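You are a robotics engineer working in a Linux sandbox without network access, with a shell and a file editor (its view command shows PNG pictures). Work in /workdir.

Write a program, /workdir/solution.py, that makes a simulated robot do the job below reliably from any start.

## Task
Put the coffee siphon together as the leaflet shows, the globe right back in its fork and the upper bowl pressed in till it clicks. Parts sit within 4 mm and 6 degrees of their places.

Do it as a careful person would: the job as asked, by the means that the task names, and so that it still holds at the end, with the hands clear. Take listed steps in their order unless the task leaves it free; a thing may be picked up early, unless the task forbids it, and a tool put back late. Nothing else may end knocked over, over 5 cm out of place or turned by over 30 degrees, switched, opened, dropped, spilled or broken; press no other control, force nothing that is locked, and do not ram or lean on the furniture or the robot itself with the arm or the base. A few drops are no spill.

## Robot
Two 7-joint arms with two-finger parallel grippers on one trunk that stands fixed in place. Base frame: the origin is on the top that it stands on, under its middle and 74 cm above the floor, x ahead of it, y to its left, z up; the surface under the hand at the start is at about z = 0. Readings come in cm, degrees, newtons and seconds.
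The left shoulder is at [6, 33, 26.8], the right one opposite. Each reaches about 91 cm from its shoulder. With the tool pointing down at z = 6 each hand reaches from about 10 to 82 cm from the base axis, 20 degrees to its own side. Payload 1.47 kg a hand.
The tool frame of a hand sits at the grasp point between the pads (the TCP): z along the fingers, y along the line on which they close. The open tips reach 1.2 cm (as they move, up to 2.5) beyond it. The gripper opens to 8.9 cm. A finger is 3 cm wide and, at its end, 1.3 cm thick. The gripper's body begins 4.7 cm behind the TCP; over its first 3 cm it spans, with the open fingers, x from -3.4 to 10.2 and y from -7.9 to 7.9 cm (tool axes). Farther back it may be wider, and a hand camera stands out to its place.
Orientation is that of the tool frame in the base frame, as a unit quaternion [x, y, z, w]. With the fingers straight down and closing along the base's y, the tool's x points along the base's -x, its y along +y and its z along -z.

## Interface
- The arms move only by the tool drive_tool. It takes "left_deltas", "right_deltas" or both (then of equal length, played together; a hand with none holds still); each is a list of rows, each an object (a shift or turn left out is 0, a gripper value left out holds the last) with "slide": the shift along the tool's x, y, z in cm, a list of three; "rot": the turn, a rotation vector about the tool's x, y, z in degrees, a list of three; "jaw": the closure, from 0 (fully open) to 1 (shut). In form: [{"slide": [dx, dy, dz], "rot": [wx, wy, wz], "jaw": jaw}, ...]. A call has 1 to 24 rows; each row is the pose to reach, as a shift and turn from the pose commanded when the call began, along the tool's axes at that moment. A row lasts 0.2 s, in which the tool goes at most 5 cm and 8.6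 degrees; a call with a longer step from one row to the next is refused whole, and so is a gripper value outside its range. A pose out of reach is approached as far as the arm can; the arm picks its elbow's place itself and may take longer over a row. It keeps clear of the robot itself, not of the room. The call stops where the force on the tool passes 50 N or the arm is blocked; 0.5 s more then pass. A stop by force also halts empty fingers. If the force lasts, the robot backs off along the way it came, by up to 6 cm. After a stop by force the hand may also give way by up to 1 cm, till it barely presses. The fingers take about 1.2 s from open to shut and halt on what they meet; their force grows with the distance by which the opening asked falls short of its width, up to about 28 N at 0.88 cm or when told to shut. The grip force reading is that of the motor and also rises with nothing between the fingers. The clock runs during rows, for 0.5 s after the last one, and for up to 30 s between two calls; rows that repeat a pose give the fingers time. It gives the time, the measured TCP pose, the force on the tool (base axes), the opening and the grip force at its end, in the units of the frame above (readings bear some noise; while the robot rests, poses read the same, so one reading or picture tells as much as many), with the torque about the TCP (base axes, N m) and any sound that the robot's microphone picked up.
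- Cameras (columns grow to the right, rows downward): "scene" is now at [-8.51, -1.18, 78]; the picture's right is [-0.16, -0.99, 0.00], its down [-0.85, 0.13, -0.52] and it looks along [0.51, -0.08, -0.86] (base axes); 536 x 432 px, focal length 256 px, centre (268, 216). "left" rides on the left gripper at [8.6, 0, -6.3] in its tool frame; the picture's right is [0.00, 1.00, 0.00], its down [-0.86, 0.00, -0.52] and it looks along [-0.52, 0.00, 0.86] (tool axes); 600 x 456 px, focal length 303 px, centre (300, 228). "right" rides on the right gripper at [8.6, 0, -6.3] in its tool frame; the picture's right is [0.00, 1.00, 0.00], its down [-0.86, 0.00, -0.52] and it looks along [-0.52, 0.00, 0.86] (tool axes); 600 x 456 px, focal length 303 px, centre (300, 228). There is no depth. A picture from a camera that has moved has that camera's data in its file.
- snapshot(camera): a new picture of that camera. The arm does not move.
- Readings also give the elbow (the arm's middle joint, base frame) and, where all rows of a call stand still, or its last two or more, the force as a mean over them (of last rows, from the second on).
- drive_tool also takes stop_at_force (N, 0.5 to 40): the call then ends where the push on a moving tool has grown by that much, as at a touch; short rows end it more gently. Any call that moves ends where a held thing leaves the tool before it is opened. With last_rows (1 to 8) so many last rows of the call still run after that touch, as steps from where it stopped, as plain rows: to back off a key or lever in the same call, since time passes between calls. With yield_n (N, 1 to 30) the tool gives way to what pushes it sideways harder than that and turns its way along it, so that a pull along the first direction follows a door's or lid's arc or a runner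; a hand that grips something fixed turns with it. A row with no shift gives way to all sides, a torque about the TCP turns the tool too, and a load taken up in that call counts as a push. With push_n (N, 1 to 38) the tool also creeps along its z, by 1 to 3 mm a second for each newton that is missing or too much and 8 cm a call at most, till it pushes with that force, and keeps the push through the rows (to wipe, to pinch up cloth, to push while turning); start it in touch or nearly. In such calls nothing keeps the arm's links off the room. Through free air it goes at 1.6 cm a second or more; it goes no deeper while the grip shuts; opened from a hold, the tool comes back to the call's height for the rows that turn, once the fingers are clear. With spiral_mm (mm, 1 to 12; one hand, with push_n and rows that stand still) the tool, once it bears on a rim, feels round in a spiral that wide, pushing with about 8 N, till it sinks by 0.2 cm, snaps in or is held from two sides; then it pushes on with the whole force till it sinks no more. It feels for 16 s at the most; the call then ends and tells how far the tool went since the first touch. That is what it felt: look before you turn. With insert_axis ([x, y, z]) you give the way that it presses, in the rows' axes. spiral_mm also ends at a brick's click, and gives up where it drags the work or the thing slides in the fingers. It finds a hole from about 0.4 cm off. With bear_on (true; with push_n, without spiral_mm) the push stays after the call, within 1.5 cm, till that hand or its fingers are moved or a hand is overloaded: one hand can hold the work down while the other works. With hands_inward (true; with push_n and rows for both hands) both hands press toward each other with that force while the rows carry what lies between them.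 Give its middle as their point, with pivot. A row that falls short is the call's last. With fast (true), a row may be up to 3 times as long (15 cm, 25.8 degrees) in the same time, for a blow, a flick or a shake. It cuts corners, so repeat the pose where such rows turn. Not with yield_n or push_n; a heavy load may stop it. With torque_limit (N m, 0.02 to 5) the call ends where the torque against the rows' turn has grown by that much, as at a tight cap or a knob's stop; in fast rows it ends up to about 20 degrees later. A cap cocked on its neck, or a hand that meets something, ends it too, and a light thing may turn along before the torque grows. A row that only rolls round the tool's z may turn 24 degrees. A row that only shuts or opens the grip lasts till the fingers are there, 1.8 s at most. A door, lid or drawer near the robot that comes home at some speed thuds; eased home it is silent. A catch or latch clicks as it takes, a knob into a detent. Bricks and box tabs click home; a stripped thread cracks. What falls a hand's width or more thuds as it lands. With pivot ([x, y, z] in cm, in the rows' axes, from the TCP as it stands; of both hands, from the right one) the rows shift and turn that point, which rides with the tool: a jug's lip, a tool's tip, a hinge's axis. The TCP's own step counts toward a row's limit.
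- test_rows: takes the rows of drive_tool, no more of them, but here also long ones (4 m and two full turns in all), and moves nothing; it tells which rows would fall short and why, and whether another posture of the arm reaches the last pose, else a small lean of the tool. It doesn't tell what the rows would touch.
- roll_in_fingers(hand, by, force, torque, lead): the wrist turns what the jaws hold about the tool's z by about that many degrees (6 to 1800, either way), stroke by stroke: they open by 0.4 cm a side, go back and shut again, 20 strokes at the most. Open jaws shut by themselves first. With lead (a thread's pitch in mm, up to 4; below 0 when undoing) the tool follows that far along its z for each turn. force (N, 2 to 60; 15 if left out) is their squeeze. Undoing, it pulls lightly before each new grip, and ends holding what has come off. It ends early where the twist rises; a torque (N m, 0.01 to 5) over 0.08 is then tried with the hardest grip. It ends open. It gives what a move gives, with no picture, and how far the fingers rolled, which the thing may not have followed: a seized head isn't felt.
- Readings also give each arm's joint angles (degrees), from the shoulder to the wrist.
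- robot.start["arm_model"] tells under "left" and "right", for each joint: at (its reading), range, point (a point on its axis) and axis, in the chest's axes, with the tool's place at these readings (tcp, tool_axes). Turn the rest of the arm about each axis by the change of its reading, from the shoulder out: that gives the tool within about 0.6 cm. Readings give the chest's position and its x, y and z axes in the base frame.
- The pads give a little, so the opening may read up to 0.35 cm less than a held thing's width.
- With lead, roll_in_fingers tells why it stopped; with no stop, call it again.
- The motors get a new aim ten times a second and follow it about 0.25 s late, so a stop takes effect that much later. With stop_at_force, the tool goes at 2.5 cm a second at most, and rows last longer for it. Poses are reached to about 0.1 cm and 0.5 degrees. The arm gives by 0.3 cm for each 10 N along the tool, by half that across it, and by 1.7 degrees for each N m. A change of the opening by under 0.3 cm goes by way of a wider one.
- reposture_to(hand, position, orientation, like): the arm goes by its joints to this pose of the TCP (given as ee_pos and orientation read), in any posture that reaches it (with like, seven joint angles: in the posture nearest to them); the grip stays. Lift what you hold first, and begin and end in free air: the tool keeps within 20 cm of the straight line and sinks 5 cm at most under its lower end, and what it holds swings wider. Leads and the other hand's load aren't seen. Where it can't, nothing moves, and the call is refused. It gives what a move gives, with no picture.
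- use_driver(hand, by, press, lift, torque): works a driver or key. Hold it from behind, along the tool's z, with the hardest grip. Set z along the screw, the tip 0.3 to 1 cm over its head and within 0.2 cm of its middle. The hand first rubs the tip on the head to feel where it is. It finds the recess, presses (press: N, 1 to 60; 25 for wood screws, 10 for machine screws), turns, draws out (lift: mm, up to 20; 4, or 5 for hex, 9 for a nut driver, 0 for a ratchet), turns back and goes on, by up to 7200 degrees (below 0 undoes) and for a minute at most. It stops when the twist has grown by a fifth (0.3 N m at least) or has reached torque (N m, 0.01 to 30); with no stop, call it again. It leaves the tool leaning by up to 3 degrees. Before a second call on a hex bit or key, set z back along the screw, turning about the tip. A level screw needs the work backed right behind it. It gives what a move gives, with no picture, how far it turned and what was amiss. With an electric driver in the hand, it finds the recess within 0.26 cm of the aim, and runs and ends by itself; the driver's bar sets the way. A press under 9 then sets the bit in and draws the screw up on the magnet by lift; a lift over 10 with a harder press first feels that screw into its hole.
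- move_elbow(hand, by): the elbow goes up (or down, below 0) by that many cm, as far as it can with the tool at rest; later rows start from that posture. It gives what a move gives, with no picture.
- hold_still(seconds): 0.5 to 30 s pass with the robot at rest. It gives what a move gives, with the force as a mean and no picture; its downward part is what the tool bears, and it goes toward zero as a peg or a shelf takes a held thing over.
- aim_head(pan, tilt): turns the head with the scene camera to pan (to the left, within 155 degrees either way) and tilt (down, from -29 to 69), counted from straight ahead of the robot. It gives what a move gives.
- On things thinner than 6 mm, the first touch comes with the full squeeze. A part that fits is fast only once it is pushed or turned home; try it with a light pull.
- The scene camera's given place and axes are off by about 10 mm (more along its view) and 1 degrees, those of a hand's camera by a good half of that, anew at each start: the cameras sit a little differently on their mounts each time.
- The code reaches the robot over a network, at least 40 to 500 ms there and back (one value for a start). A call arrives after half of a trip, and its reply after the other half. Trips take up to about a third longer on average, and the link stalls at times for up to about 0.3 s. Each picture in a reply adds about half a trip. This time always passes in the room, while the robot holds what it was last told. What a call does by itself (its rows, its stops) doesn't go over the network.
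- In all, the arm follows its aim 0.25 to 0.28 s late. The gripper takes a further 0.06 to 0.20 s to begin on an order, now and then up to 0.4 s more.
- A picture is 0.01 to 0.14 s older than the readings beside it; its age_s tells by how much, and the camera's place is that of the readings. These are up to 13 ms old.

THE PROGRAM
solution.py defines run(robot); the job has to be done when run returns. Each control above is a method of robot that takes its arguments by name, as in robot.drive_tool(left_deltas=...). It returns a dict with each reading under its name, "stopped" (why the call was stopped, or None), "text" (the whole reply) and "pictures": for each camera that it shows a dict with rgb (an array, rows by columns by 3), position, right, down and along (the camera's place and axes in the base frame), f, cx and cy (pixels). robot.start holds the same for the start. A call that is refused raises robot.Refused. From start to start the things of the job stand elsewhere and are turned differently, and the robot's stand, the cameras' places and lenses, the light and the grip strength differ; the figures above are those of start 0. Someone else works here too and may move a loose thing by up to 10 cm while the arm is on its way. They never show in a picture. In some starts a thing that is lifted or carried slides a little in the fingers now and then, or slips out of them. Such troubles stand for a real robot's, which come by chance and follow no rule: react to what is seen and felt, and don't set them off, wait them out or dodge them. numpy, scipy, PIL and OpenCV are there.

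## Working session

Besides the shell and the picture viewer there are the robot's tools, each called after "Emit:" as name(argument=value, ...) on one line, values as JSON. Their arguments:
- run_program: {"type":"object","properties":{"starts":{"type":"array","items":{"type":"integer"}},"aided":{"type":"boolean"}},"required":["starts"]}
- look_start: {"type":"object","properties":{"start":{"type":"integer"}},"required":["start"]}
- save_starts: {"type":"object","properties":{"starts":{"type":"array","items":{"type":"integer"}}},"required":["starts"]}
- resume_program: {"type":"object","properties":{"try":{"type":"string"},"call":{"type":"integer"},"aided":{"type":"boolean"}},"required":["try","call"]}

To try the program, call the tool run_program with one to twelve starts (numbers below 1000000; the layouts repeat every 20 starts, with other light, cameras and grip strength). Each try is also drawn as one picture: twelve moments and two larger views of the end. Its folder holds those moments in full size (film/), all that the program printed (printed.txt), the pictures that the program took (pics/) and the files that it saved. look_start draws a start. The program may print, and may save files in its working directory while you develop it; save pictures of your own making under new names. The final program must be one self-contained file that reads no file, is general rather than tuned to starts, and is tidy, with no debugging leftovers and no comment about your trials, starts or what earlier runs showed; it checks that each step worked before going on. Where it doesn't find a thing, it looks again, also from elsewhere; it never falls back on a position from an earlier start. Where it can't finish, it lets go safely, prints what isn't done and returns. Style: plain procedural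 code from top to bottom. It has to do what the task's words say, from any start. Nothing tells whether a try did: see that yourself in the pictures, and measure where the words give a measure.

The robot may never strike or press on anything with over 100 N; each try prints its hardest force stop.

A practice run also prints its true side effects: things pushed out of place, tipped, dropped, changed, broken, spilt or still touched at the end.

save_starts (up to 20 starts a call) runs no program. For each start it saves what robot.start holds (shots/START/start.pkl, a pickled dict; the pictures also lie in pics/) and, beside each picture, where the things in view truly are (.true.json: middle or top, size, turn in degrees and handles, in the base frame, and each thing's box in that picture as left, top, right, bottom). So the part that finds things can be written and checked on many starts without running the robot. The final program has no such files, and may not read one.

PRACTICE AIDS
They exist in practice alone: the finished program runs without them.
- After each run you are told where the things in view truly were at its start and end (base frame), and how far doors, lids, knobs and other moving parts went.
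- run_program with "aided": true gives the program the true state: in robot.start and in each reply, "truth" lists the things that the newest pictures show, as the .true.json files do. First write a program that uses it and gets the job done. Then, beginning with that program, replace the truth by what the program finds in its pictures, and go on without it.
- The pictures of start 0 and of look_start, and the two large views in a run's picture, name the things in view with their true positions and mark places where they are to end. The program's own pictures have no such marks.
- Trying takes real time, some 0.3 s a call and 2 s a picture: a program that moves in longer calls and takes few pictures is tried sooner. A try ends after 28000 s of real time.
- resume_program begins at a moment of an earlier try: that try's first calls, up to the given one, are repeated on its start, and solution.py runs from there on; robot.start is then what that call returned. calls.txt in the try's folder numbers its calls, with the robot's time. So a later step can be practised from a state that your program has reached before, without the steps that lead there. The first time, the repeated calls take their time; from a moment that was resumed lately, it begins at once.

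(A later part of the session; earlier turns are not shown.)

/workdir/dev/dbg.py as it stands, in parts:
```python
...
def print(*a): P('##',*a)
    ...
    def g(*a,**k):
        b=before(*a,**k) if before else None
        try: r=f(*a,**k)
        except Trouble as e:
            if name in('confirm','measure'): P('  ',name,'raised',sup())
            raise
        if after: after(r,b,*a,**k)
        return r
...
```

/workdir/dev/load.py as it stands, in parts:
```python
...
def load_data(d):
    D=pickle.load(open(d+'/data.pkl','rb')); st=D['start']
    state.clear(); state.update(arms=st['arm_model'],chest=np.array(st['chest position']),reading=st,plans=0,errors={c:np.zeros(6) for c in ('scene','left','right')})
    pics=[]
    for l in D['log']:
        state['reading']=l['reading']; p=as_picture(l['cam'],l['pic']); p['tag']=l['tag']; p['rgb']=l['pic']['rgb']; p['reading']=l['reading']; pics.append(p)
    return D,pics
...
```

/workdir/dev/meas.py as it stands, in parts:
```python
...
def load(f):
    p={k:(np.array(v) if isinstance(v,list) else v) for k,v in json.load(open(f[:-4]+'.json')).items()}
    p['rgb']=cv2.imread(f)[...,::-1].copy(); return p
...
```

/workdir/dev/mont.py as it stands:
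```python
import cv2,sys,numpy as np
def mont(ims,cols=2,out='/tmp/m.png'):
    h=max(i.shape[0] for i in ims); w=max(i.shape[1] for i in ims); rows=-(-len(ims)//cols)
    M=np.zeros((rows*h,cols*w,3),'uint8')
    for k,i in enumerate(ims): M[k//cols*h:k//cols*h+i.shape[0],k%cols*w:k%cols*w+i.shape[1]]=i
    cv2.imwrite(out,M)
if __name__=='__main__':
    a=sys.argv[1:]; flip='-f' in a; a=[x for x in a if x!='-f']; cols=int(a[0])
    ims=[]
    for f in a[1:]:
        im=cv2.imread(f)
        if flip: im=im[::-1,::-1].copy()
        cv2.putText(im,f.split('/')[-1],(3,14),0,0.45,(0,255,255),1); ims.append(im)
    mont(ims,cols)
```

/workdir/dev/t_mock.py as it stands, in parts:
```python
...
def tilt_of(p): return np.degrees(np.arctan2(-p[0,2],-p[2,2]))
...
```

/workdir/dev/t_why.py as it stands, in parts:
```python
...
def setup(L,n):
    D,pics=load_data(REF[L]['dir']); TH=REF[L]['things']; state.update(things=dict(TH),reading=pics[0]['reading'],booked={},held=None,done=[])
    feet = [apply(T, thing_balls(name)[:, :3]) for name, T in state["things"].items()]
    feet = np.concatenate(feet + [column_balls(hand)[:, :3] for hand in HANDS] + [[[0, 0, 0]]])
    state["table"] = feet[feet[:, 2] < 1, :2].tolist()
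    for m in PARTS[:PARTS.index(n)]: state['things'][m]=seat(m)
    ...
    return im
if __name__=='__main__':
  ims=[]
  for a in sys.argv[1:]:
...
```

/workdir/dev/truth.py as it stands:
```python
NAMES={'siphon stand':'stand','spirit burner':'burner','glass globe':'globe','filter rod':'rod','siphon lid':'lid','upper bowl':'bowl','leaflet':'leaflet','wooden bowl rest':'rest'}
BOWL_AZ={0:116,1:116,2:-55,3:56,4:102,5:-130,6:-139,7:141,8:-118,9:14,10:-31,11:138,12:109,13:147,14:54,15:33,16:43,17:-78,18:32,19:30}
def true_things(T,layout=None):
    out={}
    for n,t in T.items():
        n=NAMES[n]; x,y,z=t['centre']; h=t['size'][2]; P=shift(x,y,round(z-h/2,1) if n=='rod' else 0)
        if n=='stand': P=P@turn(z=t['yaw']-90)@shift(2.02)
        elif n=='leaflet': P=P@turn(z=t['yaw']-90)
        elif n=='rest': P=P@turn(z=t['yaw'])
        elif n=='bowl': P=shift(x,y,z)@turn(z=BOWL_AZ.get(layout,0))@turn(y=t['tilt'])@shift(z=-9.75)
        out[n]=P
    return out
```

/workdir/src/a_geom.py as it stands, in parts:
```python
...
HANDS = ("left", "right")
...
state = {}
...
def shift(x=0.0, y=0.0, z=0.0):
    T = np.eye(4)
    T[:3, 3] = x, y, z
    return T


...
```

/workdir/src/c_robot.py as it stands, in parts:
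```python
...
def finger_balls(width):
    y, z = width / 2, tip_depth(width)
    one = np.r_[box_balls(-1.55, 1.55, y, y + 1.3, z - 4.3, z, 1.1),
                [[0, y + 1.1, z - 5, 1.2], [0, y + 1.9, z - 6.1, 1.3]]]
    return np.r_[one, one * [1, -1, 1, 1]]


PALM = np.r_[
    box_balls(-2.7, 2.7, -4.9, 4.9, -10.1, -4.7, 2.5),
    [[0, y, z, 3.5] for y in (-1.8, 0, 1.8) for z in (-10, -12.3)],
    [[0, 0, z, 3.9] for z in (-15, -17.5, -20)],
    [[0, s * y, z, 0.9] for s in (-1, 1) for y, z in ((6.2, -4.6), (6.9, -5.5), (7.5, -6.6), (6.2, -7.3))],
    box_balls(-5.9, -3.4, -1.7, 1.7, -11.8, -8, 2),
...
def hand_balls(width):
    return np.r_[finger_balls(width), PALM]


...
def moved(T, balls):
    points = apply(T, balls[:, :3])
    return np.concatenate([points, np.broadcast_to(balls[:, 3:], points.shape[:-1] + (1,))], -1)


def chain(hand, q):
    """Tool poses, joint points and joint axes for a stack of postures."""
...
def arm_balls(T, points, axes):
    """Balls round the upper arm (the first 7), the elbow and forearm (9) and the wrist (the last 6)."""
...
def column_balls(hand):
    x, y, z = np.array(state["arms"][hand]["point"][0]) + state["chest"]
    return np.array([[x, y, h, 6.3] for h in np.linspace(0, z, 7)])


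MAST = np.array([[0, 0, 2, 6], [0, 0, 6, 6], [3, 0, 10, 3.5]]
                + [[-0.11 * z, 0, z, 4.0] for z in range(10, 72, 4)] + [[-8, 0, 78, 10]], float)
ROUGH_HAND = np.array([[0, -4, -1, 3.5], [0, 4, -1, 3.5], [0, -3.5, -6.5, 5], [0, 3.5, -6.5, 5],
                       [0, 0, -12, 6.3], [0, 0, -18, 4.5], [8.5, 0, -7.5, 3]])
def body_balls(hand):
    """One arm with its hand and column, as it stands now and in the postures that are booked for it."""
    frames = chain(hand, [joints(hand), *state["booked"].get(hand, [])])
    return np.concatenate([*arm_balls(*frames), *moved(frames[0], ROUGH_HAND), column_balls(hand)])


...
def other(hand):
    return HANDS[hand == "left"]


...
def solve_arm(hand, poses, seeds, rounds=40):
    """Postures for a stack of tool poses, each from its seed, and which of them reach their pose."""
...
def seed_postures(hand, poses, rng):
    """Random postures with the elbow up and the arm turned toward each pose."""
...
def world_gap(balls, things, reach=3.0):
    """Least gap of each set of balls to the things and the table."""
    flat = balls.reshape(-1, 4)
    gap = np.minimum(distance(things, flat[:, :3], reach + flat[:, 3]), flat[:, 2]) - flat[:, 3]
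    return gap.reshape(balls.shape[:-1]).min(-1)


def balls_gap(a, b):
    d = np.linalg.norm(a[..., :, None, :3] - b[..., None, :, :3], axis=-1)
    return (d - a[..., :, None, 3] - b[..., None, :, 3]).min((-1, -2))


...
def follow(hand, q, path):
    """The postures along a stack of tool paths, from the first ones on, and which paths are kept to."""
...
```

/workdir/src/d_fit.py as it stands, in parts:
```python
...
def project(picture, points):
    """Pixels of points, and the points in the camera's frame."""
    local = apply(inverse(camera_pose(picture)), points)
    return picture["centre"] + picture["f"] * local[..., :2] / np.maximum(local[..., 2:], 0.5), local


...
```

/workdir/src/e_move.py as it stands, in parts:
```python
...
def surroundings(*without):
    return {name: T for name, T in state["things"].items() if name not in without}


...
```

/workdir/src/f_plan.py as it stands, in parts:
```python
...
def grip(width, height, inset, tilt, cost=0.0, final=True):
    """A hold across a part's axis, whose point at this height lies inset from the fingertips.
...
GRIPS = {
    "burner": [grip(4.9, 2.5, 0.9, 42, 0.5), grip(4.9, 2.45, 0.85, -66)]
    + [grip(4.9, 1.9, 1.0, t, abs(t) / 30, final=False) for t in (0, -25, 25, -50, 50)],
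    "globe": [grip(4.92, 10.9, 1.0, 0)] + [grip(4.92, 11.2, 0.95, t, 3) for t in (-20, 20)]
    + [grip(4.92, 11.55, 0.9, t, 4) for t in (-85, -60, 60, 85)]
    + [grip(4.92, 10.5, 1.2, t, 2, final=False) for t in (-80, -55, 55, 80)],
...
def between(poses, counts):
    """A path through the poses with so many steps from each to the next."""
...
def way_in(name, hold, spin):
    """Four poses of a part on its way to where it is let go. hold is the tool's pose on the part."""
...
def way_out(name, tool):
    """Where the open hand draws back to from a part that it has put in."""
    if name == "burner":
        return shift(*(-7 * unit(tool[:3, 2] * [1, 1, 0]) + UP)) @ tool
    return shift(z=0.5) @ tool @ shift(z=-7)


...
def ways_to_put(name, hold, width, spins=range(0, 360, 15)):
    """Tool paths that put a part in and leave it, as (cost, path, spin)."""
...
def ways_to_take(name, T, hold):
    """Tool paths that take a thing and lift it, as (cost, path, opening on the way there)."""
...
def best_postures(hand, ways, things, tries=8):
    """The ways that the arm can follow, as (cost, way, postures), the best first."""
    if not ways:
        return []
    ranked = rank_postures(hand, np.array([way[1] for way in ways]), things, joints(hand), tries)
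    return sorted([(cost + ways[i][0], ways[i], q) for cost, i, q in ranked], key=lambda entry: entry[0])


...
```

View /tmp/m.png

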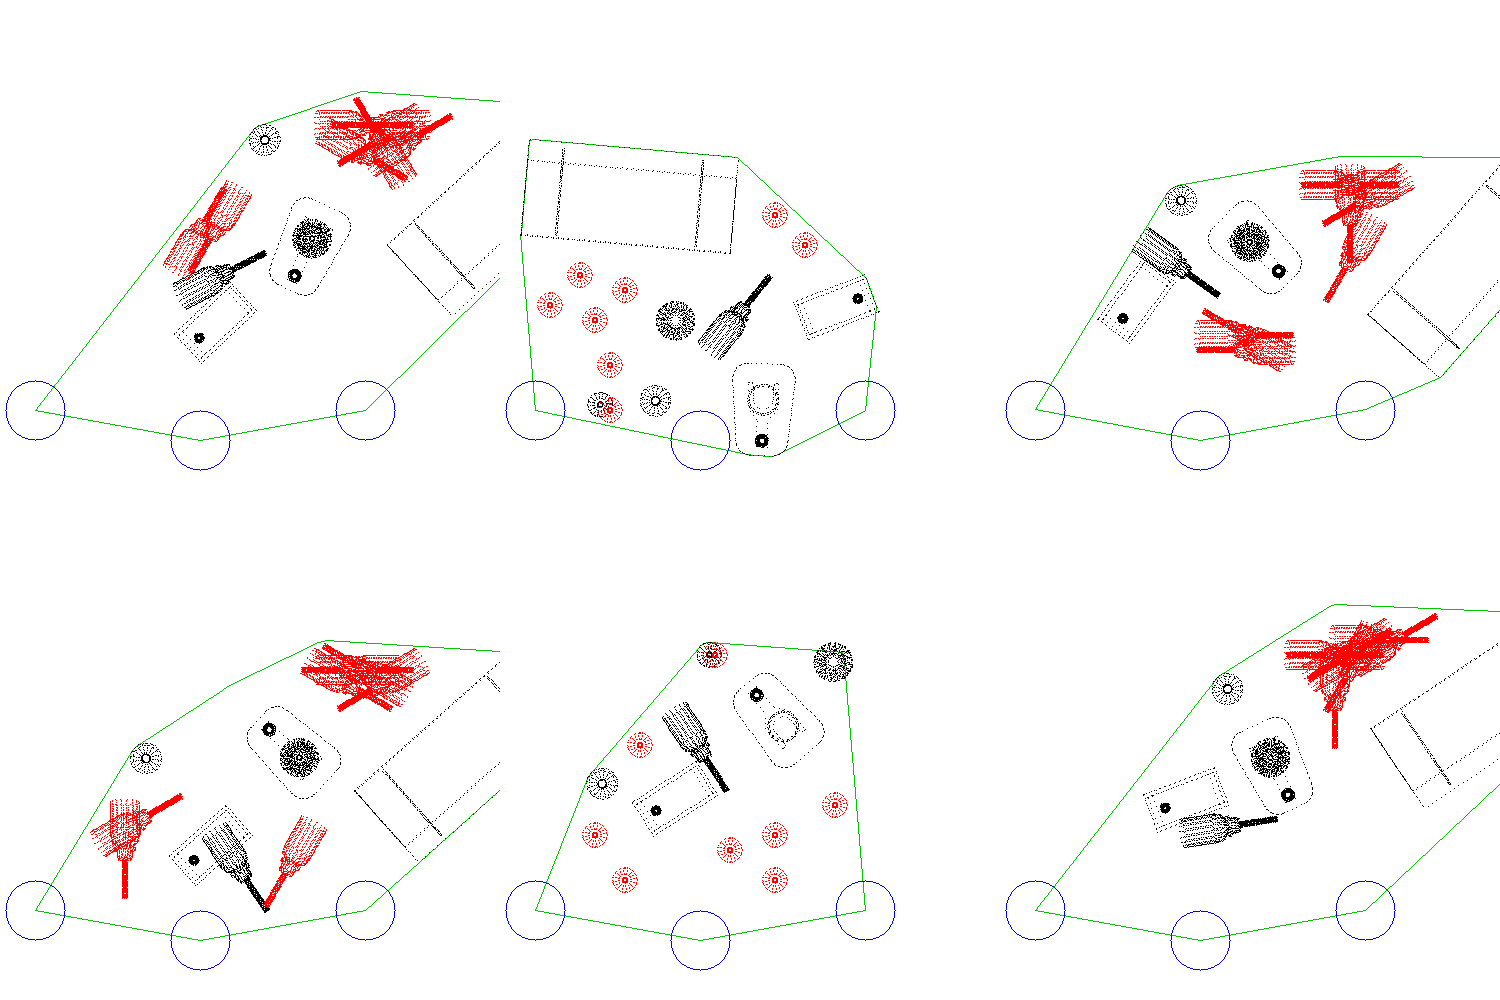

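```bash
cd /workdir && cat > /tmp/v.py <<'E'
exec(open('/workdir/dev/t_why.py').read().replace("__name__=='__main__':\n  ims","0:\n  ims"))
for L in (1,14,15,4,0,3):
    setup(L,'bowl'); T=state['things']['bowl']; print(L)
    for w,ht,ins in ((3.1,8.0,1.0),(3.1,7.4,.7),(1.16,6.0,.8),(1.16,4.5,.7),(1.16,3,.6),(5.84,17.5,1.2),(5.84,13.5,1.2)):
        out=f'  w{w} h{ht} '
        for t in (-125,-105,-90,-70,-40,40,70,90,105,125):
            h=grip(w,ht,ins,t); tk=ways_to_take('bowl',T,h)
            if world_gap(moved(shift(z=50) @ h["pose"], PALM)[None], {'bowl': shift(z=50)})[0] < 0.3: out+='x'; continue
            if tk: out+=f"| t{t} n{len(tk)} "+''.join(f"{hd[0]}({b[0][0]:.0f})" for hd in HANDS for b in [best_postures(hd,tk,surroundings())] if b)
        print(out,flush=True)
for L in (7,19):
    setup(L,'burner')
    for h in GRIPS['burner'][:2]:
        W=ways_to_put('burner',h['pose'],h['width']); print(L,tilt_of(h['pose']),[(round(w[0],1),w[2]) for w in W],[[ (round(b[0],1),b[1][2]) for b in best_postures(hd,W,surroundings('burner'),30)[:3]] for hd in HANDS])
E
python3 /tmp/v.py
```

```text
1
  w3.1 h8.0 xx
  w3.1 h7.4 | t-105 n1 r(7)| t-90 n1 l(6)r(5)xx| t90 n1 l(5)r(5)
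  w1.16 h6.0 | t-105 n1 l(8)r(6)| t-90 n1 l(4)r(4)xx
  w1.16 h4.5 | t-90 n1 r(4)| t-70 n1 l(7)r(4)xx| t70 n1 l(4)r(3)
  w1.16 h3 | t-90 n1 l(6)r(4)| t-70 n1 l(5)r(4)xx
  w5.84 h17.5 x| t-90 n1 l(6)r(6)| t-70 n1 l(6)r(5)| t70 n1 l(5)r(5)| t90 n1 l(5)r(5)x
  w5.84 h13.5 xxx
14
  w3.1 h8.0 xx
  w3.1 h7.4 | t-125 n1 l(6)r(9)| t-105 n1 l(4)| t-90 n2 l(3)r(3)xx| t90 n3 l(2)r(5)| t105 n1 l(3)
  w1.16 h6.0 | t-105 n1 l(5)r(8)| t-90 n1 l(3)r(3)xx| t90 n1 l(2)r(3)| t105 n1 l(4)r(9)
  w1.16 h4.5 | t-90 n1 l(4)r(5)| t-70 n1 l(3)r(2)xx| t70 n1 l(2)r(5)| t90 n1 l(3)
  w1.16 h3 | t-70 n1 l(4)r(3)xx| t70 n1 l(3)r(8)
  w5.84 h17.5 xx
  w5.84 h13.5 xxx
15
  w3.1 h8.0 | t-125 n1 | t-105 n1 | t-90 n3 xx| t70 n1 | t90 n3 | t105 n1 
  w3.1 h7.4 | t-125 n1 | t-105 n3 | t-90 n3 xx| t70 n1 | t90 n3 | t105 n3 
  w1.16 h6.0 | t-125 n1 | t-105 n1 | t-90 n3 xx| t70 n3 | t90 n3 | t105 n1 
  w1.16 h4.5 | t-105 n1 | t-90 n1 xx| t70 n3 | t90 n1 | t105 n1 
  w1.16 h3 | t-90 n1 xx| t70 n1 | t90 n1 
  w5.84 h17.5 xx
  w5.84 h13.5 xxx
4
  w3.1 h8.0 | t-105 n1 | t-90 n1 l(6)xx| t90 n1 l(5)r(8)| t105 n1 l(6)
  w3.1 h7.4 | t-90 n3 l(6)r(7)| t-70 n1 r(8)xx| t70 n1 l(6)r(7)| t90 n2 l(3)r(6)
  w1.16 h6.0 | t-90 n1 l(6)xx| t90 n1 l(3)r(6)
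  w1.16 h4.5 | t-90 n1 l(7)| t-70 n1 l(6)r(6)xx| t70 n1 l(4)r(6)| t90 n1 l(4)
  w1.16 h3 xx
  w5.84 h17.5 xx
  w5.84 h13.5 xxx
0
  w3.1 h8.0 | t-105 n1 l(6)| t-90 n3 l(3)r(4)| t-70 n1 l(5)r(6)xx| t70 n1 l(4)r(6)| t90 n1 l(3)| t105 n1 l(5)
  w3.1 h7.4 | t-105 n1 l(5)| t-90 n3 l(3)r(6)| t-70 n1 l(3)r(5)xx| t70 n1 l(4)r(5)| t90 n2 l(3)r(12)| t105 n1 l(4)
  w1.16 h6.0 | t-90 n2 l(3)| t-70 n3 l(4)r(3)xx| t70 n1 l(7)r(4)| t90 n2 l(3)
  w1.16 h4.5 | t-90 n2 l(5)| t-70 n4 l(3)r(3)xx| t70 n2 l(4)r(6)| t90 n2 l(3)
  w1.16 h3 | t-70 n2 l(4)r(7)xx| t70 n2 l(4)r(5)
  w5.84 h17.5 xx
  w5.84 h13.5 xxx
3
  w3.1 h8.0 | t-125 n1 | t-105 n1 l(3)| t-90 n1 l(2)r(4)xx| t90 n1 l(1)r(3)| t105 n1 l(3)
  w3.1 h7.4 | t-125 n1 | t-105 n1 l(3)| t-90 n3 l(2)r(4)| t-70 n2 l(4)r(4)xx| t70 n2 l(4)r(4)| t90 n3 l(1)r(2)| t105 n1 l(2)
  w1.16 h6.0 | t-105 n1 | t-90 n1 l(3)r(5)| t-70 n1 l(3)r(2)xx| t70 n1 l(2)r(4)| t90 n1 l(2)r(4)| t105 n1 l(3)
  w1.16 h4.5 | t-90 n1 l(3)r(6)| t-70 n1 l(3)r(3)xx| t70 n1 l(2)r(5)| t90 n1 l(3)r(4)
  w1.16 h3 | t-90 n1 l(4)r(6)| t-70 n1 l(4)r(3)xx| t70 n1 l(3)r(6)| t90 n1 l(3)r(7)
  w5.84 h17.5 xx
  w5.84 h13.5 xxx
7 42.0 [(np.float64(1.9), 105), (np.float64(1.9), 255), (np.float64(1.5), 270)] [[], []]
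7 -66.0 [(np.float64(0.5), 75), (np.float64(0.4), 90), (np.float64(1.2), 105), (np.float64(0.5), 285)] [[], []]
19 42.0 [(np.float64(1.2), 0)] [[], []]
19 -66.0 [(np.float64(0.4), 180)] [[], [(np.float64(12.6), 180)]]
```

```bash
cd /workdir && cat > /tmp/v.py <<'E'
exec(open('/workdir/dev/t_why.py').read().replace("__name__=='__main__':\n  ims","0:\n  ims"))
setup(15,'bowl'); T=state['things']['bowl']; print(T, state['things']['rest'][:3,3])
def parts_gap(hand,q,things):
    frames = chain(hand, q)
    arm, rough = arm_balls(*frames), moved(frames[0], ROUGH_HAND)
    end = np.concatenate([arm[:, -6:], rough], 1)
    return np.array([world_gap(arm, things), balls_gap(arm, MAST),balls_gap(rough, MAST) + 1,balls_gap(np.concatenate([arm, rough], 1), body_balls(other(hand))) - 1,balls_gap(end, column_balls(hand)), balls_gap(end, arm[:, :7]) + 1,balls_gap(rough, arm[:, 7:13]) + 2])
def why(path,things):
    for hd in HANDS:
        rng=np.random.default_rng(0); q,g=solve_arm(hd,path[0],seed_postures(hd,np.tile(path[0],(60,1,1)),rng))
        if not g.any(): print(hd,'no ik'); continue
        Q,k=follow(hd,q[g],np.tile(path,(g.sum(),1,1,1)))
        if not k.any(): print(hd,g.sum(),'no follow',Q[0,[0,-1]]); continue
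        G=np.array([parts_gap(hd,x,things).min(1) for x in Q[k]]); i=G.min(1).argmax(); print(hd,g.sum(),k.sum(),G[i],Q[k][i][[0,-1]].round(0).tolist())
for t in(-90,90):
    tk=ways_to_take('bowl',T,grip(3.1,7.4,.7,t)); w=min(tk,key=lambda w:w[0]); print(w[0],w[1][:,:3,3].round(1).tolist()); why(w[1],surroundings())
setup(7,'burner')
for rem in ([],['bowl'],['bowl','globe']):
  for n in rem: state['things'].pop(n,None)
  for h in GRIPS['burner'][:2]:
    W=ways_to_put('burner',h['pose'],h['width']); print(rem,tilt_of(h['pose']),[(round(float(w[0]),1),w[2]) for w in W],[[ (round(float(b[0]),1),b[1][2]) for b in best_postures(hd,W,surroundings('burner'),30)[:3]] for hd in HANDS])
    if not rem:
        for w in W: print(w[2]); why(w[1],surroundings('burner'))
E
python3 /tmp/v.py
```

```text
[[  0.17  -0.55   0.82   5.8 ]
 [  0.12   0.83   0.54 -13.41]
 [ -0.98   0.     0.21   0.8 ]
 [  0.     0.     0.     1.  ]] [18.88 -2.17  0.  ]
3.079413758422977 [[10.3, -10.4, 10.9], [10.9, -10.0, 7.5], [11.5, -9.6, 4.1], [11.5, -9.6, 4.6], [9.0, -11.3, 4.6], [6.5, -12.9, 4.6], [4.0, -14.6, 4.6], [4.0, -14.6, 8.3], [4.0, -14.6, 12.1]]
left 39 39 [ 9.4  -0.09  1.76 -0.14 26.53 22.24 21.45] [[43.0, 12.0, 47.0, 127.0, -23.0, 54.0, 138.0], [53.0, 21.0, 47.0, 115.0, -27.0, 62.0, 148.0]]
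right 10 3 [ 5.12 -0.05  1.76 19.94  3.51  8.47 13.98] [[98.0, -12.0, -2.0, 152.0, 161.0, -36.0, -102.0], [108.0, -19.0, 8.0, 157.0, 166.0, -42.0, -87.0]]
2.974413326568003 [[10.3, -10.4, 10.9], [10.9, -10.0, 7.5], [11.5, -9.6, 4.1], [11.5, -9.6, 4.6], [9.0, -11.3, 4.6], [6.5, -12.9, 4.6], [4.0, -14.6, 4.6], [4.0, -14.6, 8.3], [4.0, -14.6, 12.1]]
left 45 45 [ 9.45  0.13  1.76 -0.13 26.53 22.02 21.44] [[40.0, 12.0, 50.0, 127.0, -24.0, 55.0, -41.0], [51.0, 21.0, 50.0, 115.0, -29.0, 62.0, -31.0]]
right 14 5 [ 5.56 -0.08  1.76 19.96  3.51  8.19 13.92] [[104.0, -12.0, -7.0, 152.0, 159.0, -36.0, 80.0], [114.0, -19.0, 3.0, 157.0, 163.0, -42.0, 96.0]]
[] 42.0 [(1.9, 105), (1.9, 255), (1.5, 270)] [[], []]
105
left 24 17 [ 6.78 -1.21 -6.01 10.87  7.96  6.94 20.53] [[58.0, -13.0, 35.0, 158.0, -155.0, 16.0, -8.0], [56.0, -5.0, 39.0, 161.0, -155.0, 26.0, -9.0]]
right 41 39 [ 6.79 -5.4  -6.01  4.68 11.87 20.23 20.11] [[122.0, 18.0, -29.0, 125.0, -1.0, 88.0, -12.0], [121.0, 25.0, -27.0, 123.0, 2.0, 83.0, -13.0]]
255
left no ik
right no ik
270
left no ik
right no ik
[] -66.0 [(0.5, 75), (0.4, 90), (1.2, 105), (0.5, 285)] [[], []]
75
left no ik
right 2 2 [-0.5  24.28  5.93 36.28 -8.62  4.35 14.12] [[-89.0, 54.0, -31.0, 164.0, -171.0, -41.0, -31.0], [-92.0, 62.0, -26.0, 157.0, -166.0, -39.0, -32.0]]
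90
left no ik
right no ik
105
left no ik
right 4 2 [-0.09 27.02  8.31 36.97 -6.    4.74 13.84] [[-74.0, 48.0, 16.0, 161.0, -166.0, -43.0, 6.0], [-72.0, 57.0, 13.0, 154.0, -168.0, -40.0, 5.0]]
285
left 2 no follow [[  52.25 -106.54  136.63  161.43  169.45   23.05  -32.21]
 [  57.05 -108.8   146.21  156.78  171.     17.69  -24.49]]
right 20 20 [ 3.79  0.62 -7.79  1.59 12.35 15.   12.16] [[46.0, 62.0, 61.0, 102.0, -29.0, 123.0, -149.0], [49.0, 67.0, 57.0, 98.0, -33.0, 121.0, -149.0]]
['bowl'] 42.0 [(1.9, 105), (1.9, 255), (1.5, 270)] [[], []]
['bowl'] -66.0 [(0.5, 75), (0.4, 90), (1.2, 105), (1.2, 255), (0.5, 285)] [[], []]
['bowl', 'globe'] 42.0 [(1.9, 105), (1.9, 255), (1.5, 270)] [[], []]
['bowl', 'globe'] -66.0 [(0.5, 75), (0.4, 90), (1.2, 105), (1.2, 255), (0.5, 285)] [[], []]
```

```bash
cd /workdir && cat > /tmp/v.py <<'E'
exec(open('/workdir/dev/t_why.py').read().replace("__name__=='__main__':\n  ims","0:\n  ims"))
for L in (7,19):
  setup(L,'burner'); print(state['things']['stand'][:3,[0,3]].T)
  for h in GRIPS['burner'][:2]:
    for spin in range(0,360,30):
        hold=h['pose']; poses = way_in('burner', hold, spin)
        path = between([*(poses @ hold), way_out('burner', poses[-1] @ hold)], (2, 4, 1, 3))
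        print(L,round(tilt_of(hold)),spin,path[7][:3,2],{n:(round(float(world_gap(moved(path,PALM),{n:T}).min()),2),round(float(world_gap(moved(path,finger_balls(5.7)),{n:T}).min()),2)) for n,T in surroundings('burner').items() if world_gap(moved(path,hand_balls(5.7)),{n:T}).min()<.5})
E
python3 /tmp/v.py
```

```text
[[  1.    -0.03   0.  ]
 [  8.05 -12.65   0.  ]]
7 42 0 [-0.75  0.03 -0.66] {'rest': (0.3, 2.51)}
7 42 30 [-0.67 -0.35 -0.66] {'stand': (-0.24, 0.54), 'bowl': (-3.78, 0.75)}
7 42 60 [-0.4  -0.64 -0.66] {'stand': (0.15, 0.54), 'globe': (-0.92, 2.51), 'bowl': (0.18, 0.94)}
7 42 90 [-0.03 -0.75 -0.66] {'lid': (0.1, 2.51)}
7 42 120 [ 0.35 -0.67 -0.66] {'stand': (-1.04, -0.24)}
7 42 150 [ 0.64 -0.4  -0.66] {'stand': (-2.1, -2.08)}
7 42 180 [ 0.75 -0.03 -0.66] {'stand': (-4.1, 0.54)}
7 42 210 [ 0.67  0.35 -0.66] {'stand': (-2.1, -2.08)}
7 42 240 [ 0.4   0.64 -0.66] {'stand': (-1.04, -0.24)}
7 42 270 [ 0.03  0.75 -0.66] {}
7 42 300 [-0.35  0.67 -0.66] {'stand': (0.15, 0.54), 'rest': (0.09, 2.5)}
7 42 330 [-0.64  0.4  -0.66] {'stand': (-0.24, 0.54), 'rest': (-1.95, 2.51)}
7 -66 0 [ 0.96 -0.03 -0.29] {'stand': (-3.44, 0.47)}
7 -66 30 [ 0.84  0.45 -0.29] {'stand': (-1.5, -2.17)}
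7 -66 60 [ 0.51  0.81 -0.29] {'stand': (-0.02, 0.08)}
7 -66 90 [ 0.03  0.96 -0.29] {'stand': (1.2, 0.47)}
7 -66 120 [-0.45  0.84 -0.29] {'stand': (0.0, 0.47), 'rest': (-1.25, 1.71)}
7 -66 150 [-0.81  0.51 -0.29] {'stand': (0.29, 0.47), 'rod': (0.47, 2.44), 'rest': (-4.7, 2.44)}
7 -66 180 [-0.96  0.03 -0.29] {'stand': (1.14, 0.47), 'bowl': (-0.22, 0.54), 'rest': (-0.36, 2.44)}
7 -66 210 [-0.84 -0.45 -0.29] {'stand': (0.29, 0.47), 'bowl': (-4.0, -0.67)}
7 -66 240 [-0.51 -0.81 -0.29] {'stand': (0.0, 0.47), 'globe': (-2.22, 2.44), 'bowl': (-2.2, -1.08)}
7 -66 270 [-0.03 -0.96 -0.29] {'stand': (1.15, 0.47), 'lid': (0.05, 2.44), 'bowl': (0.45, 2.16)}
7 -66 300 [ 0.45 -0.84 -0.29] {'stand': (-0.02, 0.08)}
7 -66 330 [ 0.81 -0.51 -0.29] {'stand': (-1.5, -2.17)}
[[ -0.76  -0.65   0.  ]
 [ 42.71 -16.64   0.  ]]
19 42 0 [ 0.58  0.49 -0.66] {}
19 42 30 [ 0.26  0.71 -0.66] {'stand': (-0.24, 0.54)}
19 42 60 [-0.13  0.74 -0.66] {'stand': (0.15, 0.54), 'globe': (0.22, 2.51)}
19 42 90 [-0.49  0.58 -0.66] {'globe': (-2.82, 1.29)}
19 42 120 [-0.71  0.26 -0.66] {'stand': (-1.04, -0.24), 'globe': (-1.87, 0.71)}
19 42 150 [-0.74 -0.13 -0.66] {'stand': (-2.1, -2.08)}
19 42 180 [-0.58 -0.49 -0.66] {'stand': (-4.1, 0.54)}
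19 42 210 [-0.26 -0.71 -0.66] {'stand': (-2.1, -2.08), 'bowl': (0.48, 2.51)}
19 42 240 [ 0.13 -0.74 -0.66] {'stand': (-1.04, -0.24), 'bowl': (-2.82, 2.51)}
19 42 270 [ 0.49 -0.58 -0.66] {'bowl': (-0.07, 2.51), 'rest': (-1.95, 2.51)}
19 42 300 [ 0.71 -0.26 -0.66] {'stand': (0.15, 0.54)}
19 42 330 [ 0.74  0.13 -0.66] {'stand': (-0.24, 0.54)}
19 -66 0 [-0.73 -0.62 -0.29] {'stand': (-3.44, 0.47)}
19 -66 30 [-0.32 -0.9  -0.29] {'stand': (-1.5, -2.17), 'bowl': (-0.61, 2.21)}
19 -66 60 [ 0.17 -0.94 -0.29] {'stand': (-0.02, 0.08), 'bowl': (-3.04, 2.44), 'rest': (-0.53, 2.44)}
19 -66 90 [ 0.62 -0.73 -0.29] {'stand': (1.2, 0.47), 'rod': (-0.58, 2.44), 'bowl': (0.2, 2.44), 'rest': (-4.7, 2.44)}
19 -66 120 [ 0.9  -0.32 -0.29] {'stand': (0.0, 0.47)}
19 -66 150 [ 0.94  0.17 -0.29] {'stand': (0.29, 0.47)}
19 -66 180 [ 0.73  0.62 -0.29] {'stand': (1.14, 0.47)}
19 -66 210 [ 0.32  0.9  -0.29] {'stand': (0.29, 0.47)}
19 -66 240 [-0.17  0.94 -0.29] {'stand': (0.0, 0.47), 'globe': (0.01, 1.66)}
19 -66 270 [-0.62  0.73 -0.29] {'stand': (1.15, 0.47), 'globe': (-3.72, -0.4)}
19 -66 300 [-0.9   0.32 -0.29] {'stand': (-0.02, 0.08), 'globe': (-2.84, -0.94)}
19 -66 330 [-0.94 -0.17 -0.29] {'stand': (-1.5, -2.17)}
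```

```bash
cd /workdir && cat > /tmp/v.py <<'E'
exec(open('/workdir/dev/load.py').read())
REF=pickle.load(open('dev/ref.pkl','rb'))
ims=[]
for L,k in ((15,3),(15,6),(7,3),(18,0)):
    D,pics=load_data(REF[L]['dir']); state['errors']=dict(REF[L]['errors']); p=pics[k]
    im=np.clip(p['rgb'][...,::-1]*1.5,0,255).astype('uint8').copy()
    px,loc=project(p,MAST[:,:3])
    for a,l,r in zip(px,loc,MAST[:,3]):
        if l[2]>12: cv2.circle(im,a.astype(int).tolist(),int(p['f']*r/l[2]),(0,255,255),1)
    ims.append(im)
mont(ims,2)
E
python3 /tmp/v.py
```

```text
(no output)
```

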